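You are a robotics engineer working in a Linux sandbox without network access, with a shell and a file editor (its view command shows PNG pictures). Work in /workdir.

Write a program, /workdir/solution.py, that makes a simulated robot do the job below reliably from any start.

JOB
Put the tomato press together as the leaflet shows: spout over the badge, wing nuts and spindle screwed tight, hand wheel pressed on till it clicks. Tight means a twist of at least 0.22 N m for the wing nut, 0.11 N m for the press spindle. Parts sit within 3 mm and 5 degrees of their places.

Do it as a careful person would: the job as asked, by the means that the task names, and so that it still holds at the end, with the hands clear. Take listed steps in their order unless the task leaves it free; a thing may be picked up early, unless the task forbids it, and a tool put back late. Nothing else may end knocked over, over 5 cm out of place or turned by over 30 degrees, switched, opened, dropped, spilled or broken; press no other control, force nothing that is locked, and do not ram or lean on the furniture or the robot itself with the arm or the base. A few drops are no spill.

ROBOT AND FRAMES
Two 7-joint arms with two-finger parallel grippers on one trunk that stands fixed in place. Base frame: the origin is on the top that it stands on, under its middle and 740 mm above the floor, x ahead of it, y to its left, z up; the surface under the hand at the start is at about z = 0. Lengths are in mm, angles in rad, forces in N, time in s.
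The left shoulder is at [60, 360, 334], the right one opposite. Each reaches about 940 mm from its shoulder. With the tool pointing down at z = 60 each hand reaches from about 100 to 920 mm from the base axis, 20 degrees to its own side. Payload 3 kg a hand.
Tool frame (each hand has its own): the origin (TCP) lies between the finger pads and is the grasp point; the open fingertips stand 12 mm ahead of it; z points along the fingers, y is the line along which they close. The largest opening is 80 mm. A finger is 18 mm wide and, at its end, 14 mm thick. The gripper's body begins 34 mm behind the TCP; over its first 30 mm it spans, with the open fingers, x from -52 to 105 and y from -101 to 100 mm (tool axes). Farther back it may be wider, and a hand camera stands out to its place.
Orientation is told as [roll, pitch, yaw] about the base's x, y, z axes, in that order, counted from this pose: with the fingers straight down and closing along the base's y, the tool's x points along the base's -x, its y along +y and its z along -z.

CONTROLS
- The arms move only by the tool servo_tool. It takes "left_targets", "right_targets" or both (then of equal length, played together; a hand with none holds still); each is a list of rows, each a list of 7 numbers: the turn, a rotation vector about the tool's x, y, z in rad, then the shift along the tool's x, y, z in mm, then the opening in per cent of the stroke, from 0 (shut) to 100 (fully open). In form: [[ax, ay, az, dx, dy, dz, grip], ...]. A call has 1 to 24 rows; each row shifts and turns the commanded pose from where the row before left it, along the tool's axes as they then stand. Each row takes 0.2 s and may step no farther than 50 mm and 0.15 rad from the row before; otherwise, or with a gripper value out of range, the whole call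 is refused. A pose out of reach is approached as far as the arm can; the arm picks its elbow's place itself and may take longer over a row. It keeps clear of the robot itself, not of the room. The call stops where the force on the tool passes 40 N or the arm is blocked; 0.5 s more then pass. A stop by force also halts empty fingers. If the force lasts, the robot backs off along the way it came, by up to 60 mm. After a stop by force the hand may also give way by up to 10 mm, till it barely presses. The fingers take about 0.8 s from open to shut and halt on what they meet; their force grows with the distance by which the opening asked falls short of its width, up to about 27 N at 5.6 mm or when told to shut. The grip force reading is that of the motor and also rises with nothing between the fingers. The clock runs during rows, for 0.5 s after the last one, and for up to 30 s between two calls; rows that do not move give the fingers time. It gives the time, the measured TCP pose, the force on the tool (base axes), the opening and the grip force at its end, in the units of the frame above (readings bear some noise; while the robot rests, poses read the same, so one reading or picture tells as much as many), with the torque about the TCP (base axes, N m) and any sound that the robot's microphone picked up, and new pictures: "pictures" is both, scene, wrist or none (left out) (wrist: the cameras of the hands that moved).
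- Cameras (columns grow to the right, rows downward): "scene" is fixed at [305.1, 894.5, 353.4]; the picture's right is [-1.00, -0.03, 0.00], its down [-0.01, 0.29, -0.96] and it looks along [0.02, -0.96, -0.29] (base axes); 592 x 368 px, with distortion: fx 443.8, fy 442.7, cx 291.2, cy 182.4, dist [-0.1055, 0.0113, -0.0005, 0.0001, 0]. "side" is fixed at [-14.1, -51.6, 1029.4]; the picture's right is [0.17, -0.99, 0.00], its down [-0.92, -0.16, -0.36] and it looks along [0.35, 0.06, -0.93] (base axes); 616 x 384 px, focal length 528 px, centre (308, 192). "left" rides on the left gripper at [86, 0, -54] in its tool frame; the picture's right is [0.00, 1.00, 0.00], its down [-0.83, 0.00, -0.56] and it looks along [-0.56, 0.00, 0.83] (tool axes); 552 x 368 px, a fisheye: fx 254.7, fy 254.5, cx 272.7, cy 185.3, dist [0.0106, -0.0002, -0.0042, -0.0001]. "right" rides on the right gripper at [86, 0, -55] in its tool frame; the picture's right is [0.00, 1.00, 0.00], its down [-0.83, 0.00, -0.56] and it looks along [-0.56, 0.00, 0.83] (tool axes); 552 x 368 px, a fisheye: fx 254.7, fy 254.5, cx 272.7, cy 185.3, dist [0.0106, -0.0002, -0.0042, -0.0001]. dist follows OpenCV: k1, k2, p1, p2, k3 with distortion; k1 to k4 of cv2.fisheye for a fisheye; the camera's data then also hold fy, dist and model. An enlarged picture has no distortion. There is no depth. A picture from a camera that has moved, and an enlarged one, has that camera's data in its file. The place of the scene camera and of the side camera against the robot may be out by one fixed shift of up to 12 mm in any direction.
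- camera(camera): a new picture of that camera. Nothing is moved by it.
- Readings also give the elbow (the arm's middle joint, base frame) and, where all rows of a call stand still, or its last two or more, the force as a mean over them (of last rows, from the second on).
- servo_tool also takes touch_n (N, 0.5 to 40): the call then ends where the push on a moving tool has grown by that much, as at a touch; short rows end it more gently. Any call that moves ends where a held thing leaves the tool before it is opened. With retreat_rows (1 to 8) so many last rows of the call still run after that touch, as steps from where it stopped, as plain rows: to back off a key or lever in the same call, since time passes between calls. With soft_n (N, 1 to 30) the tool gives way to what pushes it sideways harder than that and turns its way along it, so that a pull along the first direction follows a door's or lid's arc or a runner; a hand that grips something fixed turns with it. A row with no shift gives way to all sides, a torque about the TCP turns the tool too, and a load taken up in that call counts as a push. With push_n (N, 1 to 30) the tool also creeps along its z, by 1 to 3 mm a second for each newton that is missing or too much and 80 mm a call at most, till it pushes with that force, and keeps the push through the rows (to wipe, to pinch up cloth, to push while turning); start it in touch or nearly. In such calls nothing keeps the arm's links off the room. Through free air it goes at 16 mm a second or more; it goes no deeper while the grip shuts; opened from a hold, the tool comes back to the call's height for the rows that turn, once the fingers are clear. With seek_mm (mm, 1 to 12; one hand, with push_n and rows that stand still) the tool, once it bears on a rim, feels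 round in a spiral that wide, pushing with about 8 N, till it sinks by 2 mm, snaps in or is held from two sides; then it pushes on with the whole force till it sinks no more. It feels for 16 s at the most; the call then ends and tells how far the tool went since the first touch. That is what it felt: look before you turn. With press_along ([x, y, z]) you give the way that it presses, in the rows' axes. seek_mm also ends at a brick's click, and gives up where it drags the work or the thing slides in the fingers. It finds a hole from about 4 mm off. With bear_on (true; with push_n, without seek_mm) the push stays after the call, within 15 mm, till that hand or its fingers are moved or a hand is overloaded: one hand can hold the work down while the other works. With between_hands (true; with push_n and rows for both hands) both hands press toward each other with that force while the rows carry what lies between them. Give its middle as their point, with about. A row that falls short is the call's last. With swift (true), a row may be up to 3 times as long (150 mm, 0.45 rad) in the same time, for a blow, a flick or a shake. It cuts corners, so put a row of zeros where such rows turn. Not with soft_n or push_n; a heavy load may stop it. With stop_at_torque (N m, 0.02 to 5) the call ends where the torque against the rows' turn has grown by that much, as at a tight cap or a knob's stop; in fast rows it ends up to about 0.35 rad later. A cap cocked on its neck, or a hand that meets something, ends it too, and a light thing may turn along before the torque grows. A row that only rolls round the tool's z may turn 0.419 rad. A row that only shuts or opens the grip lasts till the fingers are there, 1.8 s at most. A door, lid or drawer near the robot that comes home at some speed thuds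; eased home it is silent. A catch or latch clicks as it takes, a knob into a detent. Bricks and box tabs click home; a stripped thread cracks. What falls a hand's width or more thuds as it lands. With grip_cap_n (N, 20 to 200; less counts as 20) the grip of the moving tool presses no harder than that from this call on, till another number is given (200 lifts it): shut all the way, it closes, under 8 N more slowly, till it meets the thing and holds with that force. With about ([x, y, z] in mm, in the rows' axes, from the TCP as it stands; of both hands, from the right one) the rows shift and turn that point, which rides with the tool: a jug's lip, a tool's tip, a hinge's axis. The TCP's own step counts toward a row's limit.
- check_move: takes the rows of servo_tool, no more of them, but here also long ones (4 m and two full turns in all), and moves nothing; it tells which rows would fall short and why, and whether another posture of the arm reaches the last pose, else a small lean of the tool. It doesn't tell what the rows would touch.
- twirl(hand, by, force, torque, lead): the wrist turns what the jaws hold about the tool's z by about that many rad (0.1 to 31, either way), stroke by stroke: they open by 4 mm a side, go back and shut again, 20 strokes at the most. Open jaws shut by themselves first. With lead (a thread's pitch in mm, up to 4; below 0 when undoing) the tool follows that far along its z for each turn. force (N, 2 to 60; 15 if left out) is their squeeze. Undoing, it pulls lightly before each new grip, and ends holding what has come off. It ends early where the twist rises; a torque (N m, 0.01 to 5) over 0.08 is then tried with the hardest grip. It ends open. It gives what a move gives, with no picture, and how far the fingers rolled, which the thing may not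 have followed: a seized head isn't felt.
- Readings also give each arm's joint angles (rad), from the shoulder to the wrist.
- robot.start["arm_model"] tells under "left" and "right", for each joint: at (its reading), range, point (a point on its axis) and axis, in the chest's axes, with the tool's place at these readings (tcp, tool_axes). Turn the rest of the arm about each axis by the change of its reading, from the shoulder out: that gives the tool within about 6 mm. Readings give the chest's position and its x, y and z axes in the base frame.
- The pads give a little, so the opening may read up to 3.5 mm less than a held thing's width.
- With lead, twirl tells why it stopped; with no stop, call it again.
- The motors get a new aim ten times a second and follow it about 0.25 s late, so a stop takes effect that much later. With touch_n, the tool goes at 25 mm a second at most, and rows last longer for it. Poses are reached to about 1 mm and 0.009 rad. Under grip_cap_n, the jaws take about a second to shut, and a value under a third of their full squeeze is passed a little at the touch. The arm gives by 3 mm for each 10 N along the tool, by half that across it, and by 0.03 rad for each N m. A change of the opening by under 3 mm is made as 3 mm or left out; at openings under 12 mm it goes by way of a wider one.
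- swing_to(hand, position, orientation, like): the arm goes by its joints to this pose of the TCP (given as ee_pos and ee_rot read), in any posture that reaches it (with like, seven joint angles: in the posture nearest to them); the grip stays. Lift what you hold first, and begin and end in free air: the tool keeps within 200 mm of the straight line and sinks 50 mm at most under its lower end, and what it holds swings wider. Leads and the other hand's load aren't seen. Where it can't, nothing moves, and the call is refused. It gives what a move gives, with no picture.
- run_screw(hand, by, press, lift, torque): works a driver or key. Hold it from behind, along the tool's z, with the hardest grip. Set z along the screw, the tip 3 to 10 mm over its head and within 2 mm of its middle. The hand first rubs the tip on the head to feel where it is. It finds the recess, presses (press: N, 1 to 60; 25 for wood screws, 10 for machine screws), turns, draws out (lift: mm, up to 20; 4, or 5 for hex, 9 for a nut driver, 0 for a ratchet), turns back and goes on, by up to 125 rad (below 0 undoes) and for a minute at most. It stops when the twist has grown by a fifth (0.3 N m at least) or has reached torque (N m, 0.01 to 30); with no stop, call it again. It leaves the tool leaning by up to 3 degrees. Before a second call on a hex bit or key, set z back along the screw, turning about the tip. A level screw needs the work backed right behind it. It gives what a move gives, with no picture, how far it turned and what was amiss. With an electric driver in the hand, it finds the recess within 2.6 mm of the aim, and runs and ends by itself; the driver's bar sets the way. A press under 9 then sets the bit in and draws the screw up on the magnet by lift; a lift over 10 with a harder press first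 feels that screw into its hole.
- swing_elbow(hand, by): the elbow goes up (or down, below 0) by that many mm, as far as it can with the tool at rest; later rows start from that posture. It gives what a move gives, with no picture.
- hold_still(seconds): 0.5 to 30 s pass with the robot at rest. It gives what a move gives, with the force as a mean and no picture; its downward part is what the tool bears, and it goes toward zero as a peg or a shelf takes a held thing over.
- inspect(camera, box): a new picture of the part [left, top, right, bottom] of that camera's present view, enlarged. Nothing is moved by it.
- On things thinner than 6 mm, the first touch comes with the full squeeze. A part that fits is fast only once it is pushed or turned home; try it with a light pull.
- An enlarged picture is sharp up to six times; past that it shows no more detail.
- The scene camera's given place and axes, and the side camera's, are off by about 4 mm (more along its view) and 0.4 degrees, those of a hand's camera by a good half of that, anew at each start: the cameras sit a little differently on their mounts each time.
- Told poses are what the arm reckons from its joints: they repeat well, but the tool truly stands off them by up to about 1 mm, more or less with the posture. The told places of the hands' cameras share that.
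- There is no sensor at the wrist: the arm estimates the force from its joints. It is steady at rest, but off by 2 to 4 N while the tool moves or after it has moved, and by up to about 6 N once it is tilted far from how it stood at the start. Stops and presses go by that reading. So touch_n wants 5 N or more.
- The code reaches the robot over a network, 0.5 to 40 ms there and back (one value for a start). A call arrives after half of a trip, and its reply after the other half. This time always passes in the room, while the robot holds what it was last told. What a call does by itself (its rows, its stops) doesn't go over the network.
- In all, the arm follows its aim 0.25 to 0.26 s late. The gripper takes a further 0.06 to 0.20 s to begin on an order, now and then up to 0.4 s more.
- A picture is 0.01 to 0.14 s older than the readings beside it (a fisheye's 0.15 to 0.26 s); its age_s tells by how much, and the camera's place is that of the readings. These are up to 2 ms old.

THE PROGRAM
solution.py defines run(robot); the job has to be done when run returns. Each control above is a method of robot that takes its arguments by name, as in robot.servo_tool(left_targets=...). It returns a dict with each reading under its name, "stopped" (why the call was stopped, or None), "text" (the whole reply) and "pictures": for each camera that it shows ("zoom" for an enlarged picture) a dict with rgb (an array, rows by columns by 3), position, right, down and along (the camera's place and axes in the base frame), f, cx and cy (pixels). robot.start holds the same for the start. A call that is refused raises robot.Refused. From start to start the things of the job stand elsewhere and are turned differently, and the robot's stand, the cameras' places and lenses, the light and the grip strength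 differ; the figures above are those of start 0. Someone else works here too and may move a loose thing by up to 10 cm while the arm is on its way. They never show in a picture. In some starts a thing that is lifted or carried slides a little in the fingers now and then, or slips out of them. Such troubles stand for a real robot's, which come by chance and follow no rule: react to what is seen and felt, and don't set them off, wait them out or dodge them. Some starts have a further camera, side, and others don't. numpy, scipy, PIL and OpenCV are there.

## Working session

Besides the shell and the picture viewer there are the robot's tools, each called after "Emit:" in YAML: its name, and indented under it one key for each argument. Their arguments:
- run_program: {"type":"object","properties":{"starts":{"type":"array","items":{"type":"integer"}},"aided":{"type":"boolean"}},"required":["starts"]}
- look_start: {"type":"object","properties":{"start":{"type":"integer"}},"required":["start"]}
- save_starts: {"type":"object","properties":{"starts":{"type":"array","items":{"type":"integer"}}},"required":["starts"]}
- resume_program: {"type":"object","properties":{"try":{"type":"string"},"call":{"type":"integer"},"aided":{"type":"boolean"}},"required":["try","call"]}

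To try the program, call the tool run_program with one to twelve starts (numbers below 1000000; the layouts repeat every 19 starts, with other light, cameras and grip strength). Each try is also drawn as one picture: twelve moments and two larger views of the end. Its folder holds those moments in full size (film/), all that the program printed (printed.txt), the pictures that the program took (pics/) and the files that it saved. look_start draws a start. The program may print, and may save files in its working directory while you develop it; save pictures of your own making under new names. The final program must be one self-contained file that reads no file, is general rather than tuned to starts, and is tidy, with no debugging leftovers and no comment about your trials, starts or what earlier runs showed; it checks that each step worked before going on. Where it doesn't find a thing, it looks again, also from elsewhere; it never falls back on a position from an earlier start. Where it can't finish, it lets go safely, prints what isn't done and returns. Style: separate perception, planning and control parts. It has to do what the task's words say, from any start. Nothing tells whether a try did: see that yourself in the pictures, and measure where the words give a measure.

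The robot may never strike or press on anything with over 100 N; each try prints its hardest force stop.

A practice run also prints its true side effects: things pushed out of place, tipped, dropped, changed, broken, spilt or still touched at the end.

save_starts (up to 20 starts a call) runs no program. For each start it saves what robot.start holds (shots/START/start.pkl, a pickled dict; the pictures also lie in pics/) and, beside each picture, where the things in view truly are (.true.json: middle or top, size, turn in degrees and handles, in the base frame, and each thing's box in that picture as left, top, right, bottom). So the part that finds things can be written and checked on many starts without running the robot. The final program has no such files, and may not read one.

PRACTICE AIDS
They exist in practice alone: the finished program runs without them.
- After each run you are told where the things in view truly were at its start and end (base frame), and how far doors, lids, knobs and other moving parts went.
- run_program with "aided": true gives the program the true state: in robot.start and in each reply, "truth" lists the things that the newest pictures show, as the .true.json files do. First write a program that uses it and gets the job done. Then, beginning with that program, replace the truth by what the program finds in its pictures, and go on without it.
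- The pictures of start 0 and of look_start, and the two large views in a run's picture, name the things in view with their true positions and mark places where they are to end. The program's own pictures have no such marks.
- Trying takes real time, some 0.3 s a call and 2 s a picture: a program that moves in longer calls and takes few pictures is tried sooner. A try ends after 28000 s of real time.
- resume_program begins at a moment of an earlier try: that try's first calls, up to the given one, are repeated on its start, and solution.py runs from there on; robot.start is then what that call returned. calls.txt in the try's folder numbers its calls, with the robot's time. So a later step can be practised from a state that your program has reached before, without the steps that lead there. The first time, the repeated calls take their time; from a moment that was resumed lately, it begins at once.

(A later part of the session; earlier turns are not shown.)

Emit:
run_program:
  starts: [77,78,79,80,81,82,83,85,86,87,89,90]
  aided: true

```text
start 77: the program ran to its end; ended at 8408 s after 2945 calls; force stops 0; side effects: none; picture: runs/042_start77/film.png
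truly, at the start (base frame, mm): press base middle [241.0, 51.0, 78.0], turned 161.0 degrees; juice basin middle [399.0, 408.0, 21.0], turned -87.0 degrees; draining disc middle [260.0, 391.0, 19.0], turned 12.0 degrees; pierced drum middle [422.0, 254.0, 41.0], turned -87.0 degrees; pressing plate middle [277.0, 251.0, 40.0], turned -87.0 degrees; thrust button middle [221.0, -258.0, 15.0], turned 68.0 degrees; press crossbar middle [419.0, -248.0, 20.0], turned 92.0 degrees; column sleeve middle [360.0, -100.0, 63.0], turned -90.0 degrees; washer middle [270.0, -95.0, 18.0], turned -90.0 degrees; column sleeve middle [360.0, -155.0, 63.0], turned -90.0 degrees; washer middle [270.0, -145.0, 18.0], turned -90.0 degrees; wing nut middle [232.0, -165.0, 16.0], turned -88.0 degrees; wing nut middle [311.0, -84.0, 16.0], turned 92.0 degrees; press spindle middle [330.0, -247.0, 20.0], turned 38.0 degrees; hand wheel middle [341.0, -317.0, 22.0], turned 88.0 degrees; press leaflet middle [611.0, 71.0, 133.0], turned -91.0 degrees
truly, at the end (base frame, mm): press base middle [240.0, 50.0, 78.0], turned 161.0 degrees; juice basin middle [244.0, 62.0, 31.0], turned 161.0 degrees; draining disc middle [240.0, 50.0, 33.0], turned -152.0 degrees; pierced drum middle [240.0, 49.0, 55.0], turned 35.0 degrees; pressing plate middle [240.0, 49.0, 76.0], turned 151.0 degrees; thrust button middle [241.0, 49.0, 107.0], turned 40.0 degrees; press crossbar middle [240.0, 50.0, 140.0], turned 161.0 degrees; column sleeve middle [162.0, 76.0, 73.0], turned 112.0 degrees; washer middle [317.0, 21.0, 145.0], turned 85.0 degrees; column sleeve middle [317.0, 22.0, 73.0], turned 172.0 degrees; washer middle [163.0, 77.0, 145.0], turned 179.0 degrees; wing nut middle [317.0, 22.0,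 157.0], turned -144.0 degrees; wing nut middle [163.0, 77.0, 157.0], turned -118.0 degrees; press spindle middle [240.0, 50.0, 153.0], turned 2.0 degrees; hand wheel middle [240.0, 50.0, 188.0], turned -149.0 degrees
At the drum: the drum is not where it was. Looking again.
At the crossbar: the crossbar does not go into its place. Looking again.
At the washer: the washer slipped out of the fingers. Looking again.
At the nut: the nut slipped out of the fingers. Looking again.
At the nut: the fingers do not close on the nut as they should. Looking again.
At the spindle: the fingers met something on their way to the spindle. Looking again.
At the spindle: the fingers met something on their way to the spindle. Looking again.
The wheel lies where no hand gets at it. Opening the press again.
At the sleeve: the sleeve does not go into its place. Looking again.
At the sleeve: the sleeve slipped out of the fingers. Looking again.
At the nut: the right hand was stopped on its way. Looking again.
At the nut: the nut slipped out of the fingers. Looking again.
The press is put together.

start 78: the program ran to its end; ended at 3403 s after 1237 calls; force stops 0; side effects: none; picture: runs/042_start78/film.png
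truly, at the start (base frame, mm): press base middle [217.0, -16.0, 78.0], turned -6.0 degrees; juice basin middle [429.0, 303.0, 21.0], turned -88.0 degrees; draining disc middle [255.0, 338.0, 19.0], turned -74.0 degrees; pierced drum middle [447.0, 152.0, 40.0], turned -9.0 degrees; pressing plate middle [268.0, 216.0, 40.0], turned -91.0 degrees; thrust button middle [271.0, -323.0, 15.0], turned 40.0 degrees; press crossbar middle [422.0, -227.0, 20.0], turned 83.0 degrees; column sleeve middle [360.0, -150.0, 63.0], turned -90.0 degrees; washer middle [270.0, -145.0, 18.0], turned -90.0 degrees; column sleeve middle [360.0, -205.0, 63.0], turned -90.0 degrees; washer middle [270.0, -195.0, 18.0], turned -90.0 degrees; wing nut middle [346.0, -298.0, 16.0], turned 167.0 degrees; wing nut middle [217.0, -311.0, 10.0], turned 79.0 degrees; press spindle middle [438.0, -383.0, 20.0], turned -176.0 degrees; hand wheel middle [368.0, -396.0, 18.0], turned 77.0 degrees; press leaflet middle [630.0, 26.0, 133.0], turned -89.0 degrees
truly, at the end (base frame, mm): press base middle [218.0, -16.0, 78.0], turned -6.0 degrees; juice basin middle [215.0, -28.0, 31.0], turned -7.0 degrees; draining disc middle [216.0, -17.0, 33.0], turned -58.0 degrees; pierced drum middle [217.0, -17.0, 55.0], turned 55.0 degrees; pressing plate middle [218.0, -16.0, 76.0], turned 30.0 degrees; thrust button middle [218.0, -17.0, 107.0], turned 20.0 degrees; press crossbar middle [218.0, -15.0, 140.0], turned 174.0 degrees; column sleeve middle [300.0, -24.0, 73.0], turned -138.0 degrees; washer middle [299.0, -24.0, 145.0], turned 154.0 degrees; column sleeve middle [136.0, -7.0, 73.0], turned 151.0 degrees; washer middle [136.0, -7.0, 145.0], turned 134.0 degrees; wing nut middle [136.0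, -7.0, 157.0], turned 78.0 degrees; wing nut middle [299.0, -24.0, 157.0], turned -149.0 degrees; press spindle middle [218.0, -15.0, 153.0], turned -104.0 degrees; hand wheel middle [218.0, -15.0, 188.0], turned -23.0 degrees
The press is put together.

start 79: the program ran to its end; ended at 3359 s after 1231 calls; force stops 0; side effects: none; picture: runs/042_start79/film.png
truly, at the start (base frame, mm): press base middle [245.0, 57.0, 78.0], turned 165.0 degrees; juice basin middle [454.0, 403.0, 21.0], turned -78.0 degrees; draining disc middle [258.0, 405.0, 19.0], turned -87.0 degrees; pierced drum middle [425.0, 254.0, 41.0], turned -87.0 degrees; pressing plate middle [278.0, 239.0, 40.0], turned 89.0 degrees; thrust button middle [234.0, -288.0, 15.0], turned -13.0 degrees; press crossbar middle [439.0, -100.0, 20.0], turned 77.0 degrees; column sleeve middle [360.0, -100.0, 63.0], turned -90.0 degrees; washer middle [270.0, -95.0, 18.0], turned -90.0 degrees; column sleeve middle [360.0, -155.0, 63.0], turned -90.0 degrees; washer middle [270.0, -145.0, 18.0], turned -90.0 degrees; wing nut middle [318.0, -167.0, 16.0], turned 73.0 degrees; wing nut middle [446.0, -300.0, 16.0], turned 46.0 degrees; press spindle middle [245.0, -205.0, 20.0], turned -86.0 degrees; hand wheel middle [352.0, -288.0, 22.0], turned -90.0 degrees; press leaflet middle [625.0, 41.0, 133.0], turned -91.0 degrees
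truly, at the end (base frame, mm): press base middle [241.0, 53.0, 78.0], turned 169.0 degrees; juice basin middle [243.0, 64.0, 31.0], turned 169.0 degrees; draining disc middle [241.0, 52.0, 33.0], turned 153.0 degrees; pierced drum middle [241.0, 53.0, 55.0], turned -131.0 degrees; pressing plate middle [240.0, 52.0, 76.0], turned -26.0 degrees; thrust button middle [240.0, 52.0, 107.0], turned 117.0 degrees; press crossbar middle [241.0, 53.0, 140.0], turned 168.0 degrees; column sleeve middle [161.0, 68.0, 73.0], turned -19.0 degrees; washer middle [160.0, 69.0, 145.0], turned -163.0 degrees; column sleeve middle [321.0, 36.0, 73.0], turned 131.0 degrees; washer middle [321.0, 36.0, 145.0], turned -175.0 degrees; wing nut middle [321.0, 36.0, 157.0], turned -123.0 degrees; wing nut middle [161.0, 69.0, 157.0], turned -138.0 degrees; press spindle middle [241.0, 53.0, 153.0], turned 3.0 degrees; hand wheel middle [241.0, 53.0, 188.0], turned -75.0 degrees
At the washer: the fingers met something on their way to the washer. Looking again.
The press is put together.

start 80: the simulator could not run this start; take another

start 81: the program ran to its end; ended at 4987 s after 1933 calls; force stops 1, the hardest at 40 N; side effects: none; picture: runs/042_start81/film.png
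truly, at the start (base frame, mm): press base middle [278.0, 57.0, 78.0], turned -18.0 degrees; juice basin middle [472.0, 378.0, 21.0], turned 91.0 degrees; draining disc middle [257.0, 415.0, 19.0], turned -90.0 degrees; pierced drum middle [387.0, 235.0, 41.0], turned -79.0 degrees; pressing plate middle [270.0, 260.0, 40.0], turned -90.0 degrees; thrust button middle [290.0, -320.0, 15.0], turned 16.0 degrees; press crossbar middle [471.0, -257.0, 18.0], turned -80.0 degrees; column sleeve middle [360.0, -100.0, 63.0], turned -90.0 degrees; washer middle [270.0, -95.0, 18.0], turned -90.0 degrees; column sleeve middle [360.0, -155.0, 63.0], turned -90.0 degrees; washer middle [270.0, -145.0, 18.0], turned -90.0 degrees; wing nut middle [213.0, -117.0, 8.0], turned 57.0 degrees; wing nut middle [252.0, -251.0, 16.0], turned 118.0 degrees; press spindle middle [310.0, -127.0, 20.0], turned -148.0 degrees; hand wheel middle [352.0, -288.0, 22.0], turned -90.0 degrees; press leaflet middle [607.0, 79.0, 133.0], turned -92.0 degrees
truly, at the end (base frame, mm): press base middle [278.0, 56.0, 78.0], turned -18.0 degrees; juice basin middle [273.0, 45.0, 31.0], turned -20.0 degrees; draining disc middle [277.0, 56.0, 33.0], turned -36.0 degrees; pierced drum middle [277.0, 56.0, 55.0], turned -137.0 degrees; pressing plate middle [277.0, 58.0, 76.0], turned -179.0 degrees; thrust button middle [277.0, 57.0, 107.0], turned 39.0 degrees; press crossbar middle [278.0, 58.0, 140.0], turned -18.0 degrees; column sleeve middle [356.0, 32.0, 73.0], turned 149.0 degrees; washer middle [356.0, 32.0, 145.0], turned -77.0 degrees; column sleeve middle [201.0, 83.0, 73.0], turned 112.0 degrees; washer middle [200.0, 82.0, 145.0], turned -166.0 degrees; wing nut middle [356.0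, 32.0, 157.0], turned 40.0 degrees; wing nut middle [200.0, 82.0, 157.0], turned -110.0 degrees; press spindle middle [278.0, 58.0, 153.0], turned 34.0 degrees; hand wheel middle [278.0, 58.0, 188.0], turned 168.0 degrees
At the crossbar: the crossbar does not go into its place. Looking again.
At the nut: no nut is at hand. Looking again.
At the nut: the nut slipped out of the fingers. Looking again.
At the nut: the left hand was stopped on its way. Looking again.
At the spindle: the right hand was stopped on its way. Looking again.
At the spindle: the spindle slipped out of the fingers. Looking again.
The press is put together.

start 82: the program ran to its end; ended at 7852 s after 3169 calls; force stops 0; side effects: none; picture: runs/042_start82/film.png
truly, at the start (base frame, mm): press base middle [281.0, -49.0, 78.0], turned -88.0 degrees; juice basin middle [401.0, 310.0, 21.0], turned -90.0 degrees; draining disc middle [257.0, 315.0, 19.0], turned -90.0 degrees; pierced drum middle [442.0, 127.0, 41.0], turned -164.0 degrees; pressing plate middle [281.0, 157.0, 40.0], turned -123.0 degrees; thrust button middle [238.0, -399.0, 15.0], turned -177.0 degrees; press crossbar middle [430.0, -300.0, 20.0], turned -90.0 degrees; column sleeve middle [360.0, -200.0, 63.0], turned -90.0 degrees; washer middle [270.0, -195.0, 18.0], turned -90.0 degrees; column sleeve middle [360.0, -255.0, 63.0], turned -90.0 degrees; washer middle [270.0, -245.0, 18.0], turned -90.0 degrees; wing nut middle [437.0, -434.0, 9.0], turned 164.0 degrees; wing nut middle [231.0, -347.0, 16.0], turned 35.0 degrees; press spindle middle [232.0, -301.0, 20.0], turned -18.0 degrees; hand wheel middle [369.0, -445.0, 17.0], turned 86.0 degrees; press leaflet middle [629.0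, -15.0, 133.0], turned -89.0 degrees
truly, at the end (base frame, mm): press base middle [280.0, -49.0, 78.0], turned -88.0 degrees; juice basin middle [269.0, -49.0, 31.0], turned -88.0 degrees; draining disc middle [281.0, -48.0, 33.0], turned -77.0 degrees; pierced drum middle [281.0, -49.0, 55.0], turned -169.0 degrees; pressing plate middle [280.0, -50.0, 76.0], turned -112.0 degrees; thrust button middle [280.0, -50.0, 107.0], turned -87.0 degrees; press crossbar middle [281.0, -48.0, 140.0], turned -87.0 degrees; column sleeve middle [278.0, 33.0, 73.0], turned 112.0 degrees; washer middle [285.0, -131.0, 145.0], turned 16.0 degrees; column sleeve middle [285.0, -131.0, 73.0], turned -114.0 degrees; washer middle [278.0, 32.0, 145.0], turned -150.0 degrees; wing nut middle [284.0, -131.0, 157.0], turned 8.0 degrees; wing nut middle [278.0, 33.0, 157.0], turned 35.0 degrees; press spindle middle [441.0, 16.0, 12.0], turned 90.0 degrees; hand wheel middle [373.0, -445.0, 17.0], turned 82.0 degrees
At the nut: the fingers met something on their way to the nut. Looking again.
At the spindle: no way was found to take the spindle to its place. Looking again.
At the spindle: no way was found to take the spindle to its place. Looking again.
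At the spindle: no way was found to take the spindle to its place. Looking again.
At the spindle: no way was found to take the spindle to its place. Looking again.
At the spindle: no way was found to take the spindle to its place. Looking again.
At the spindle: no way was found to take the spindle to its place. Looking again.
Stopped, as the spindle does not come to sit as it should. Not done: spindle, wheel.

start 83: the program did not end by itself; ended at 58 s after 56 calls; force stops 0; side effects: none; picture: runs/042_start83/film.png
truly, at the start (base frame, mm): press base middle [283.0, 59.0, 78.0], turned -88.0 degrees; juice basin middle [484.0, 405.0, 21.0], turned 106.0 degrees; draining disc middle [301.0, 434.0, 19.0], turned -63.0 degrees; pierced drum middle [436.0, 207.0, 41.0], turned 59.0 degrees; pressing plate middle [282.0, 279.0, 40.0], turned -72.0 degrees; thrust button middle [249.0, -325.0, 15.0], turned -126.0 degrees; press crossbar middle [441.0, -321.0, 20.0], turned -101.0 degrees; column sleeve middle [360.0, -100.0, 63.0], turned -90.0 degrees; washer middle [270.0, -95.0, 18.0], turned -90.0 degrees; column sleeve middle [360.0, -155.0, 63.0], turned -90.0 degrees; washer middle [270.0, -145.0, 18.0], turned -90.0 degrees; wing nut middle [315.0, -149.0, 16.0], turned -75.0 degrees; wing nut middle [418.0, -138.0, 16.0], turned 116.0 degrees; press spindle middle [246.0, -246.0, 20.0], turned -41.0 degrees; hand wheel middle [332.0, -346.0, 14.0], turned -73.0 degrees; press leaflet middle [623.0, 26.0, 133.0], turned -91.0 degrees
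truly, at the end (base frame, mm): press base middle [283.0, 59.0, 78.0], turned -88.0 degrees; juice basin middle [484.0, 405.0, 21.0], turned 106.0 degrees; draining disc middle [301.0, 434.0, 19.0], turned -63.0 degrees; pierced drum middle [436.0, 207.0, 41.0], turned 59.0 degrees; pressing plate middle [282.0, 279.0, 40.0], turned -72.0 degrees; thrust button middle [249.0, -325.0, 15.0], turned -126.0 degrees; press crossbar middle [441.0, -321.0, 20.0], turned -101.0 degrees; column sleeve middle [360.0, -100.0, 63.0], turned -90.0 degrees; washer middle [270.0, -95.0, 18.0], turned -90.0 degrees; column sleeve middle [360.0, -155.0, 63.0], turned -90.0 degrees; washer middle [270.0, -145.0, 18.0], turned -90.0 degrees; wing nut middle [315.0, -149.0, 16.0], turned -75.0 degrees; wing nut middle [418.0, -138.0, 16.0], turned 116.0 degrees; press spindle middle [246.0, -246.0, 20.0], turned -41.0 degrees; hand wheel middle [332.0, -346.0, 14.0], turned -73.0 degrees; white peg board middle [340.0, -200.0, 21.0], turned -90.0 degrees

start 85: the program ran to its end; ended at 5067 s after 1906 calls; force stops 0; side effects: none; picture: runs/042_start85/film.png
truly, at the start (base frame, mm): press base middle [326.0, -50.0, 78.0], turned 3.0 degrees; juice basin middle [440.0, 295.0, 21.0], turned -26.0 degrees; draining disc middle [257.0, 315.0, 19.0], turned -90.0 degrees; pierced drum middle [440.0, 112.0, 41.0], turned -60.0 degrees; pressing plate middle [270.0, 160.0, 40.0], turned -90.0 degrees; thrust button middle [243.0, -392.0, 15.0], turned -4.0 degrees; press crossbar middle [430.0, -300.0, 20.0], turned -90.0 degrees; column sleeve middle [360.0, -200.0, 63.0], turned -90.0 degrees; washer middle [270.0, -195.0, 18.0], turned -90.0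 degrees; column sleeve middle [360.0, -255.0, 63.0], turned -90.0 degrees; washer middle [270.0, -245.0, 18.0], turned -90.0 degrees; wing nut middle [244.0, -314.0, 16.0], turned -79.0 degrees; wing nut middle [288.0, -359.0, 16.0], turned -87.0 degrees; press spindle middle [416.0, -429.0, 20.0], turned -151.0 degrees; hand wheel middle [339.0, -450.0, 18.0], turned 28.0 degrees; press leaflet middle [615.0, -35.0, 133.0], turned -90.0 degrees
truly, at the end (base frame, mm): press base middle [326.0, -50.0, 78.0], turned 3.0 degrees; juice basin middle [326.0, -64.0, 31.0], turned 2.0 degrees; draining disc middle [325.0, -53.0, 33.0], turned 57.0 degrees; pierced drum middle [326.0, -54.0, 55.0], turned -58.0 degrees; pressing plate middle [325.0, -54.0, 76.0], turned 167.0 degrees; thrust button middle [325.0, -54.0, 107.0], turned -10.0 degrees; press crossbar middle [326.0, -49.0, 140.0], turned 2.0 degrees; column sleeve middle [408.0, -46.0, 73.0], turned 32.0 degrees; washer middle [408.0, -46.0, 145.0], turned -69.0 degrees; column sleeve middle [244.0, -53.0, 73.0], turned -41.0 degrees; washer middle [244.0, -53.0, 145.0], turned -73.0 degrees; wing nut middle [407.0, -46.0, 157.0], turned 49.0 degrees; wing nut middle [244.0, -53.0, 157.0], turned 48.0 degrees; press spindle middle [326.0, -49.0, 153.0], turned 108.0 degrees; hand wheel middle [326.0, -49.0, 188.0], turned 13.0 degrees
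At the drum: the drum slipped out of the fingers. Looking again.
At the drum: the left hand was stopped on its way. Looking again.
At the nut: the nut slipped out of the fingers. Looking again.
At the nut: the fingers do not close on the nut as they should. Looking again.
At the wheel: the wheel slipped out of the fingers. Looking again.
At the wheel: the wheel is not where it was. Looking again.
The press is put together.

start 86: the program ran to its end; ended at 3599 s after 1370 calls; force stops 0; side effects: none; picture: runs/042_start86/film.png
truly, at the start (base frame, mm): press base middle [322.0, 112.0, 78.0], turned -100.0 degrees; juice basin middle [401.0, 460.0, 21.0], turned -90.0 degrees; draining disc middle [257.0, 465.0, 19.0], turned -90.0 degrees; pierced drum middle [410.0, 332.0, 41.0], turned 84.0 degrees; pressing plate middle [259.0, 344.0, 40.0], turned 85.0 degrees; thrust button middle [207.0, -205.0, 12.0], turned -114.0 degrees; press crossbar middle [430.0, -150.0, 20.0], turned -90.0 degrees; column sleeve middle [360.0, -50.0, 63.0], turned -90.0 degrees; washer middle [270.0, -45.0, 18.0], turned -90.0 degrees; column sleeve middle [360.0, -105.0, 63.0], turned -90.0 degrees; washer middle [270.0, -95.0, 18.0], turned -90.0 degrees; wing nut middle [295.0, -144.0, 16.0], turned 144.0 degrees; wing nut middle [282.0, -270.0, 16.0], turned -44.0 degrees; press spindle middle [233.0, -136.0, 20.0], turned 111.0 degrees; hand wheel middle [360.0, -255.0, 22.0], turned -33.0 degrees; press leaflet middle [628.0, 131.0, 133.0], turned -89.0 degrees
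truly, at the end (base frame, mm): press base middle [322.0, 112.0, 78.0], turned -100.0 degrees; juice basin middle [311.0, 114.0, 31.0], turned -100.0 degrees; draining disc middle [322.0, 112.0, 33.0], turned 168.0 degrees; pierced drum middle [323.0, 111.0, 55.0], turned 85.0 degrees; pressing plate middle [323.0, 110.0, 76.0], turned 70.0 degrees; thrust button middle [323.0, 110.0, 107.0], turned 23.0 degrees; press crossbar middle [323.0, 111.0, 140.0], turned -100.0 degrees; column sleeve middle [307.0, 31.0, 73.0], turned -152.0 degrees; washer middle [308.0, 31.0, 145.0], turned -71.0 degrees; column sleeve middle [337.0, 192.0, 73.0], turned 153.0 degrees; washer middle [338.0, 193.0, 145.0], turned -76.0 degrees; wing nut middle [337.0, 193.0, 157.0], turned 92.0 degrees; wing nut middle [308.0, 31.0, 157.0], turned -120.0 degrees; press spindle middle [323.0, 111.0, 153.0], turned 143.0 degrees; hand wheel middle [323.0, 111.0, 188.0], turned 18.0 degrees
At the nut: the fingers met something on their way to the nut. Looking again.
The press is put together.

start 87: the program ran to its end; ended at 391 s after 235 calls; force stops 0; side effects: none; picture: runs/042_start87/film.png
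truly, at the start (base frame, mm): press base middle [199.0, 115.0, 78.0], turned 94.0 degrees; juice basin middle [351.0, 450.0, 21.0], turned 85.0 degrees; draining disc middle [207.0, 465.0, 19.0], turned -90.0 degrees; pierced drum middle [374.0, 321.0, 41.0], turned -93.0 degrees; pressing plate middle [209.0, 295.0, 40.0], turned 121.0 degrees; thrust button middle [176.0, -209.0, 15.0], turned 118.0 degrees; press crossbar middle [380.0, -150.0, 20.0], turned -90.0 degrees; column sleeve middle [310.0, -50.0, 63.0], turned -90.0 degrees; washer middle [220.0, -45.0, 18.0], turned -90.0 degrees; column sleeve middle [310.0, -105.0, 63.0], turned -90.0 degrees; washer middle [220.0, -95.0, 18.0], turned -90.0 degrees; wing nut middle [176.0, -133.0, 16.0], turned 101.0 degrees; wing nut middle [221.0, -163.0, 16.0], turned 120.0 degrees; press spindle middle [277.0, -192.0, 20.0], turned -129.0 degrees; hand wheel middle [296.0, -300.0, 18.0], turned -46.0 degrees; press leaflet middle [566.0, 152.0, 133.0], turned -92.0 degrees
truly, at the end (base frame, mm): press base middle [199.0, 115.0, 78.0], turned 94.0 degrees; juice basin middle [210.0, 116.0, 31.0], turned 94.0 degrees; draining disc middle [351.0, 164.0, 11.0], turned 112.0 degrees; pierced drum middle [374.0, 321.0, 41.0], turned -93.0 degrees; pressing plate middle [209.0, 295.0, 40.0], turned 121.0 degrees; thrust button middle [176.0, -209.0, 15.0], turned 118.0 degrees; press crossbar middle [380.0, -150.0, 20.0], turned -90.0 degrees; column sleeve middle [310.0, -50.0, 63.0], turned -90.0 degrees; washer middle [220.0, -45.0, 18.0], turned -90.0 degrees; column sleeve middle [310.0, -105.0, 63.0], turned -90.0 degrees; washer middle [220.0, -95.0, 18.0], turned -90.0 degrees; wing nut middle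 [176.0, -133.0, 16.0], turned 101.0 degrees; wing nut middle [221.0, -163.0, 16.0], turned 120.0 degrees; press spindle middle [277.0, -192.0, 20.0], turned -129.0 degrees; hand wheel middle [296.0, -300.0, 18.0], turned -46.0 degrees
At the disc: the left arm finds no way to where it is needed. Looking again.
At the disc: the left arm finds no way to where it is needed. Looking again.
At the disc: the left arm finds no way to where it is needed. Looking again.
At the disc: the left arm finds no way to where it is needed. Looking again.
At the disc: the left arm finds no way to where it is needed. Looking again.
At the disc: the left arm finds no way to where it is needed. Looking again.
At the disc: the left arm finds no way to where it is needed. Looking again.
At the disc: the left arm finds no way to where it is needed. Looking again.
At the disc: the left arm finds no way to where it is needed. Looking again.
At the disc: the left arm finds no way to where it is needed. Looking again.
At the disc: the left arm finds no way to where it is needed. Looking again.
Stopped, as the left arm finds no way to where it is needed. Not done: disc, drum, plate, button, sleeve, sleeve, crossbar, washer, washer, nut, nut, spindle, wheel.

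start 89: the program ran to its end; ended at 6888 s after 3423 calls; force stops 0; side effects: none; picture: runs/042_start89/film.png
truly, at the start (base frame, mm): press base middle [303.0, 21.0, 78.0], turned 161.0 degrees; juice basin middle [409.0, 362.0, 21.0], turned 79.0 degrees; draining disc middle [207.0, 365.0, 19.0], turned -90.0 degrees; pierced drum middle [384.0, 222.0, 41.0], turned 8.0 degrees; pressing plate middle [220.0, 210.0, 40.0], turned -90.0 degrees; thrust button middle [173.0, -188.0, 15.0], turned 25.0 degrees; press crossbar middle [418.0, -212.0, 18.0], turned -90.0 degrees; column sleeve middle [310.0, -150.0, 63.0], turned -90.0 degrees; washer middle [220.0, -145.0, 18.0], turned -90.0 degrees; column sleeve middle [310.0, -205.0, 63.0], turned -90.0 degrees; washer middle [220.0, -195.0, 18.0], turned -90.0 degrees; wing nut middle [185.0, -251.0, 16.0], turned 23.0 degrees; wing nut middle [238.0, -236.0, 16.0], turned 54.0 degrees; press spindle middle [367.0, -432.0, 12.0], turned 82.0 degrees; hand wheel middle [210.0, -341.0, 22.0], turned 103.0 degrees; press leaflet middle [556.0, -85.0, 133.0], turned -91.0 degrees
truly, at the end (base frame, mm): press base middle [303.0, 21.0, 78.0], turned 161.0 degrees; juice basin middle [307.0, 31.0, 31.0], turned 161.0 degrees; draining disc middle [303.0, 20.0, 33.0], turned 100.0 degrees; pierced drum middle [304.0, 20.0, 55.0], turned -72.0 degrees; pressing plate middle [304.0, 20.0, 76.0], turned 0.0 degrees; thrust button middle [303.0, 19.0, 107.0], turned 89.0 degrees; press crossbar middle [305.0, 202.0, 20.0], turned 17.0 degrees; column sleeve middle [483.0, 200.0, 55.0], turned 66.0 degrees; washer middle [350.0, 155.0, 10.0], turned -97.0 degrees; column sleeve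 middle [479.0, -298.0, 10.0], turned -172.0 degrees; washer middle [371.0, -27.0, 20.0], turned 150.0 degrees; wing nut middle [151.0, -250.0, 16.0], turned 22.0 degrees; wing nut middle [317.0, -299.0, 16.0], turned 55.0 degrees; press spindle middle [367.0, -432.0, 12.0], turned 82.0 degrees; hand wheel middle [175.0, -338.0, 21.0], turned 100.0 degrees
At the basin: the basin slipped out of the fingers. Looking again.
At the washer: the washer is not where it was. Looking again.
At the washer: the washer slipped out of the fingers. Looking again.
At the washer: the washer is not where it was. Looking again.
The washer lies where no hand gets at it. Opening the press again.
At the drum: the drum cannot be taken off again. Looking again.
At the sleeve: the fingers do not close on the nut as they should. Looking again.
At the sleeve: the washer slipped out of the fingers. Looking again.
At the sleeve: the sleeve is not where it was. Looking again.
At the sleeve: no sleeve is at hand. Looking again.
At the sleeve: the sleeve is not where it was. Looking again.
At the sleeve: no sleeve is at hand. Looking again.
At the sleeve: no sleeve is at hand. Looking again.
At the sleeve: the sleeve is not where it was. Looking again.
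At the sleeve: the sleeve is not where it was. Looking again.
At the sleeve: no sleeve is at hand. Looking again.
At the sleeve: no sleeve is at hand. Looking again.
Stopped, as no sleeve is at hand. Not done: sleeve, sleeve, crossbar, washer, washer, nut, nut, spindle, wheel.

start 90: the program ran to its end; ended at 2361 s after 1236 calls; force stops 0; side effects: none; picture: runs/042_start90/film.png
truly, at the start (base frame, mm): press base middle [228.0, 75.0, 78.0], turned -6.0 degrees; juice basin middle [401.0, 410.0, 21.0], turned -90.0 degrees; draining disc middle [257.0, 415.0, 19.0], turned -90.0 degrees; pierced drum middle [397.0, 254.0, 41.0], turned -107.0 degrees; pressing plate middle [270.0, 260.0, 40.0], turned -90.0 degrees; thrust button middle [262.0, -291.0, 15.0], turned -47.0 degrees; press crossbar middle [430.0, -200.0, 20.0], turned -90.0 degrees; column sleeve middle [360.0, -100.0, 63.0], turned -90.0 degrees; washer middle [270.0, -95.0, 18.0], turned -90.0 degrees; column sleeve middle [360.0, -155.0, 63.0], turned -90.0 degrees; washer middle [270.0, -145.0, 18.0], turned -90.0 degrees; wing nut middle [455.0, -57.0, 7.0], turned 160.0 degrees; wing nut middle [209.0, -248.0, 8.0], turned -158.0 degrees; press spindle middle [223.0, -177.0, 20.0], turned -172.0 degrees; hand wheel middle [367.0, -290.0, 22.0], turned -84.0 degrees; press leaflet middle [620.0, 135.0, 133.0], turned -90.0 degrees
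truly, at the end (base frame, mm): press base middle [228.0, 75.0, 78.0], turned -6.0 degrees; juice basin middle [227.0, 64.0, 31.0], turned -6.0 degrees; draining disc middle [663.0, 421.0, 11.0], turned -63.0 degrees; pierced drum middle [397.0, 254.0, 41.0], turned -107.0 degrees; pressing plate middle [270.0, 260.0, 40.0], turned -90.0 degrees; thrust button middle [262.0, -291.0, 15.0], turned -47.0 degrees; press crossbar middle [430.0, -200.0, 20.0], turned -90.0 degrees; column sleeve middle [360.0, -100.0, 63.0], turned -90.0 degrees; washer middle [270.0, -95.0, 18.0], turned -90.0 degrees; column sleeve middle [360.0, -155.0, 63.0], turned -90.0 degrees; washer middle [270.0, -145.0, 18.0], turned -90.0 degrees; wing nut middle [455.0, -57.0, 7.0], turned 160.0 degrees; wing nut middle [209.0, -248.0, 8.0], turned -158.0 degrees; press spindle middle [223.0, -177.0, 20.0], turned -172.0 degrees; hand wheel middle [367.0, -290.0, 22.0], turned -84.0 degrees
At the disc: the disc slipped out of the fingers. Looking again.
At the disc: no way was found to take the disc to its place. Looking again.
At the disc: no way was found to take the disc to its place. Looking again.
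At the disc: no way was found to take the disc to its place. Looking again.
At the disc: no way was found to take the disc to its place. Looking again.
At the disc: no way was found to take the disc to its place. Looking again.
At the disc: no way was found to take the disc to its place. Looking again.
At the disc: no way was found to take the disc to its place. Looking again.
At the disc: no way was found to take the disc to its place. Looking again.
At the disc: no way was found to take the disc to its place. Looking again.
At the disc: no way was found to take the disc to its place. Looking again.
Stopped, as no way was found to take the disc to its place. Not done: disc, drum, plate, button, sleeve, sleeve, crossbar, washer, washer, nut, nut, spindle, wheel.
```

```bash
cd /workdir
ls runs/042_start83; tail -5 runs/042_start83/printed.txt; cut -c1-200 runs/042_start83/log.txt | tail -8; tail -3 runs/042_start83/calls.txt; cat dev/l.sh; python3 dev/off.py 042
```

```text
calls.txt
film
film.png
log.txt
moves.txt
pics
printed.txt
solution.py
[56] drying board [(np.float64(0.67), array([345.00, 333.00,   3.00]), 0), (np.float64(0.48), array([ 359.00, -220.00,    2.00]), 0)]
[56] peg board [(np.float64(0.6), array([ 340.00, -201.00,   20.00]), 0)]
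[56] base [(np.float64(0.73), array([283.00,  57.00,  78.00]), 0), (np.float64(0.06), array([ 426.00, -339.00,   78.00]), 0)]
[56] crossbar [(np.float64(0.69), array([ 441.00, -322.00,   20.00]), 0), (np.float64(0.11), array([353.00, 500.00,  15.00]), 0)]
[56] basin [(np.float64(0.69), array([486.00, 404.00,  18.00]), 0), (np.float64(0.28), array([463.00, 189.00,  22.00]), 0)]
[56] drum [(np.float64(0.78), array([438.00, 205.00,  40.00]), 0), (np.float64(0.27), array([301.00, 435.00,  44.00]), 0)]
[56] plate [(np.float64(0.79), array([283.00, 277.00,  39.00]), 0), (np.float64(0.14), array([297.00, 550.00,  33.00]), 0)]
[56] disc [(np.float64(0.67), array([302.00, 433.00,  18.00]), 0), (np.float64(0.46), array([437.00, 206.00,  18.00]), 0)]
54 56.9 s swing_to
55 57.9 s hold_still
56 58.0 s inspect
#!/bin/bash
# l.sh run [from call] : compact log
cat /workdir/runs/$1*/log.txt | sed 's/np.float64//g;s/array//g;s/  */ /g;s/\[ /[/g;s/stopped in row \([0-9]*\) ([a-z]* hand): the force on the tool changed /touch\1/' | awk -v f=${2:-0} -F'[][]' '$2>=f' | grep -vE "^\[[0-9]+\] (survey|edge|leaflet|drying board|peg board|mount) " | cut -c1-${W:-170}
042_start77 basi(0.1 -1.6 0°) disc(-0.0 -1.0) drum(-0.3 -0.1) plat(-0.3 -0.1) butt(-1.3 -0.4) spin(-0.0 -1.0) cros(-0.0 -1.0) whee(-0.0 -1.0) base moves 3
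042_start78 basi(-1.5 -1.2 -1°) disc(-1.9 -2.2) drum(-0.9 -2.1) plat(-0.0 -1.0) butt(0.1 -2.0) cros(-0.0 -1.0) spin(-0.1 -0.0) whee(-0.1 -0.0) base moves 1
042_start79 basi(0.1 -0.2 0°) disc(-0.2 -0.0) drum(-0.0 -1.0) plat(0.8 0.2) butt(0.8 0.2) spin(-0.0 -1.0) cros(-0.0 -1.0) whee(-0.0 -1.0) base moves 4
042_start80 base moves 1
042_start81 basi(-0.9 -1.0 -2°) disc(-1.0 -1.3) drum(-1.0 -1.3) plat(-0.6 0.9) butt(-1.3 -0.4) spin(-0.6 0.9) cros(-0.6 0.9) whee(-0.6 0.9) base moves 1
042_start82 basi(-0.4 0.0 0°) disc(-0.9 1.0) drum(0.0 -0.0) plat(1.0 -1.0) butt(1.0 -1.0) cros(-1.0 0.0) base moves 1
042_start83 base moves 1
042_start85 basi(-0.5 -3.0 -1°) disc(-1.2 -3.9) drum(-0.2 -5.0) plat(-1.2 -4.9) butt(-1.2 -4.9) spin(0.1 -0.0) cros(0.1 -0.0) whee(0.1 -0.0) base moves 1
042_start86 basi(-0.1 -0.2 0°) disc(-0.2 -0.0) drum(0.6 1.1) plat(0.8 0.2) butt(1.8 0.3) spin(0.8 0.2) cros(0.8 0.2) whee(0.8 0.2) base moves 1
042_start87 basi(-0.8 0.0 0°) base moves 1
042_start89 basi(-0.5 0.2 0°) disc(-0.3 -0.1) drum(-1.3 -0.4) plat(-1.3 -0.4) butt(-0.7 0.9) base moves 1
042_start90 basi(0.2 -0.0 0°) base moves 1
```

```bash
cd /workdir; ls runs | tail -20; for d in runs/042_*; do echo "$d $(ls $d | wc -l) first: $(ls -tr --time-style=full-iso -l $d | sed -n 2p | awk '{print $7}') last: $(ls -t --time-style=full-iso -l $d | sed -n 2p | awk '{print $7}') calls: $(wc -l < $d/calls.txt)"; done; nproc; free -m
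```

```text
039_start53
039_start65
039_start76
040_start0
041_start58
041_start69
041_start72
041_start74
042_start77
042_start78
042_start79
042_start80
042_start81
042_start82
042_start83
042_start85
042_start86
042_start87
042_start89
042_start90
runs/042_start77 590 first: 00:00:00.000000000 last: 12:07:28.761639992 calls: 2945
runs/042_start78 296 first: 00:00:00.000000000 last: 10:26:48.017385203 calls: 1237
runs/042_start79 289 first: 00:00:00.000000000 last: 10:18:37.489364514 calls: 1231
runs/042_start80 5 first: 09:09:31.828464242 last: 09:21:53.501220939 calls: 
runs/042_start81 444 first: 00:00:00.000000000 last: 11:00:03.929469387 calls: 1930
runs/042_start82 608 first: 00:00:00.000000000 last: 14:20:45.033977261 calls: 3166
runs/042_start83 8 first: 00:00:00.000000000 last: 09:20:14.077216745 calls: 56
runs/042_start85 407 first: 00:00:00.000000000 last: 11:05:34.641483336 calls: 1906
runs/042_start86 310 first: 00:00:00.000000000 last: 10:26:49.177385252 calls: 1369
runs/042_start87 44 first: 00:00:00.000000000 last: 09:29:07.517239245 calls: 234
runs/042_start89 359 first: 00:00:00.000000000 last: 16:35:00.510317028 calls: 3423
runs/042_start90 101 first: 00:00:00.000000000 last: 11:38:44.497567265 calls: 1236
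2
               total        used        free      shared  buff/cache   available
Mem:            3984         348        3630          13         250        3636
Swap:              0           0           0bash: runs/042_start80/calls.txt: No such file or directory
```

```bash
cd /workdir; wc -l src/*; cat build.py
```

```text
   255 src/a_geometry.py
   135 src/b_parts.py
   164 src/c_robot.py
   276 src/d_vision.py
   162 src/e_ascene.py
   408 src/e_bsearch.py
   251 src/e_planning.py
   426 src/e_zgrasps.py
   221 src/f_control.py
   459 src/g_skills.py
   281 src/h_task.py
  3038 total
"""build.py [final | extra files]: concatenates src/*.py into solution.py; 'final' strips the dev lines"""
import sys,glob,re
src=''.join(open(f).read() for f in sorted(glob.glob('src/*.py')))
if sys.argv[1:]==['final']:
    src=''.join(l for l in src.splitlines(True) if not re.match(r'\s*(note|show)\(',l) and '# DEV' not in l)
else:
    src+=''.join(open(f).read() for f in ['dev/log.py']+sys.argv[1:])
compile(src,'solution.py','exec');open('solution.py','w').write(src)
```

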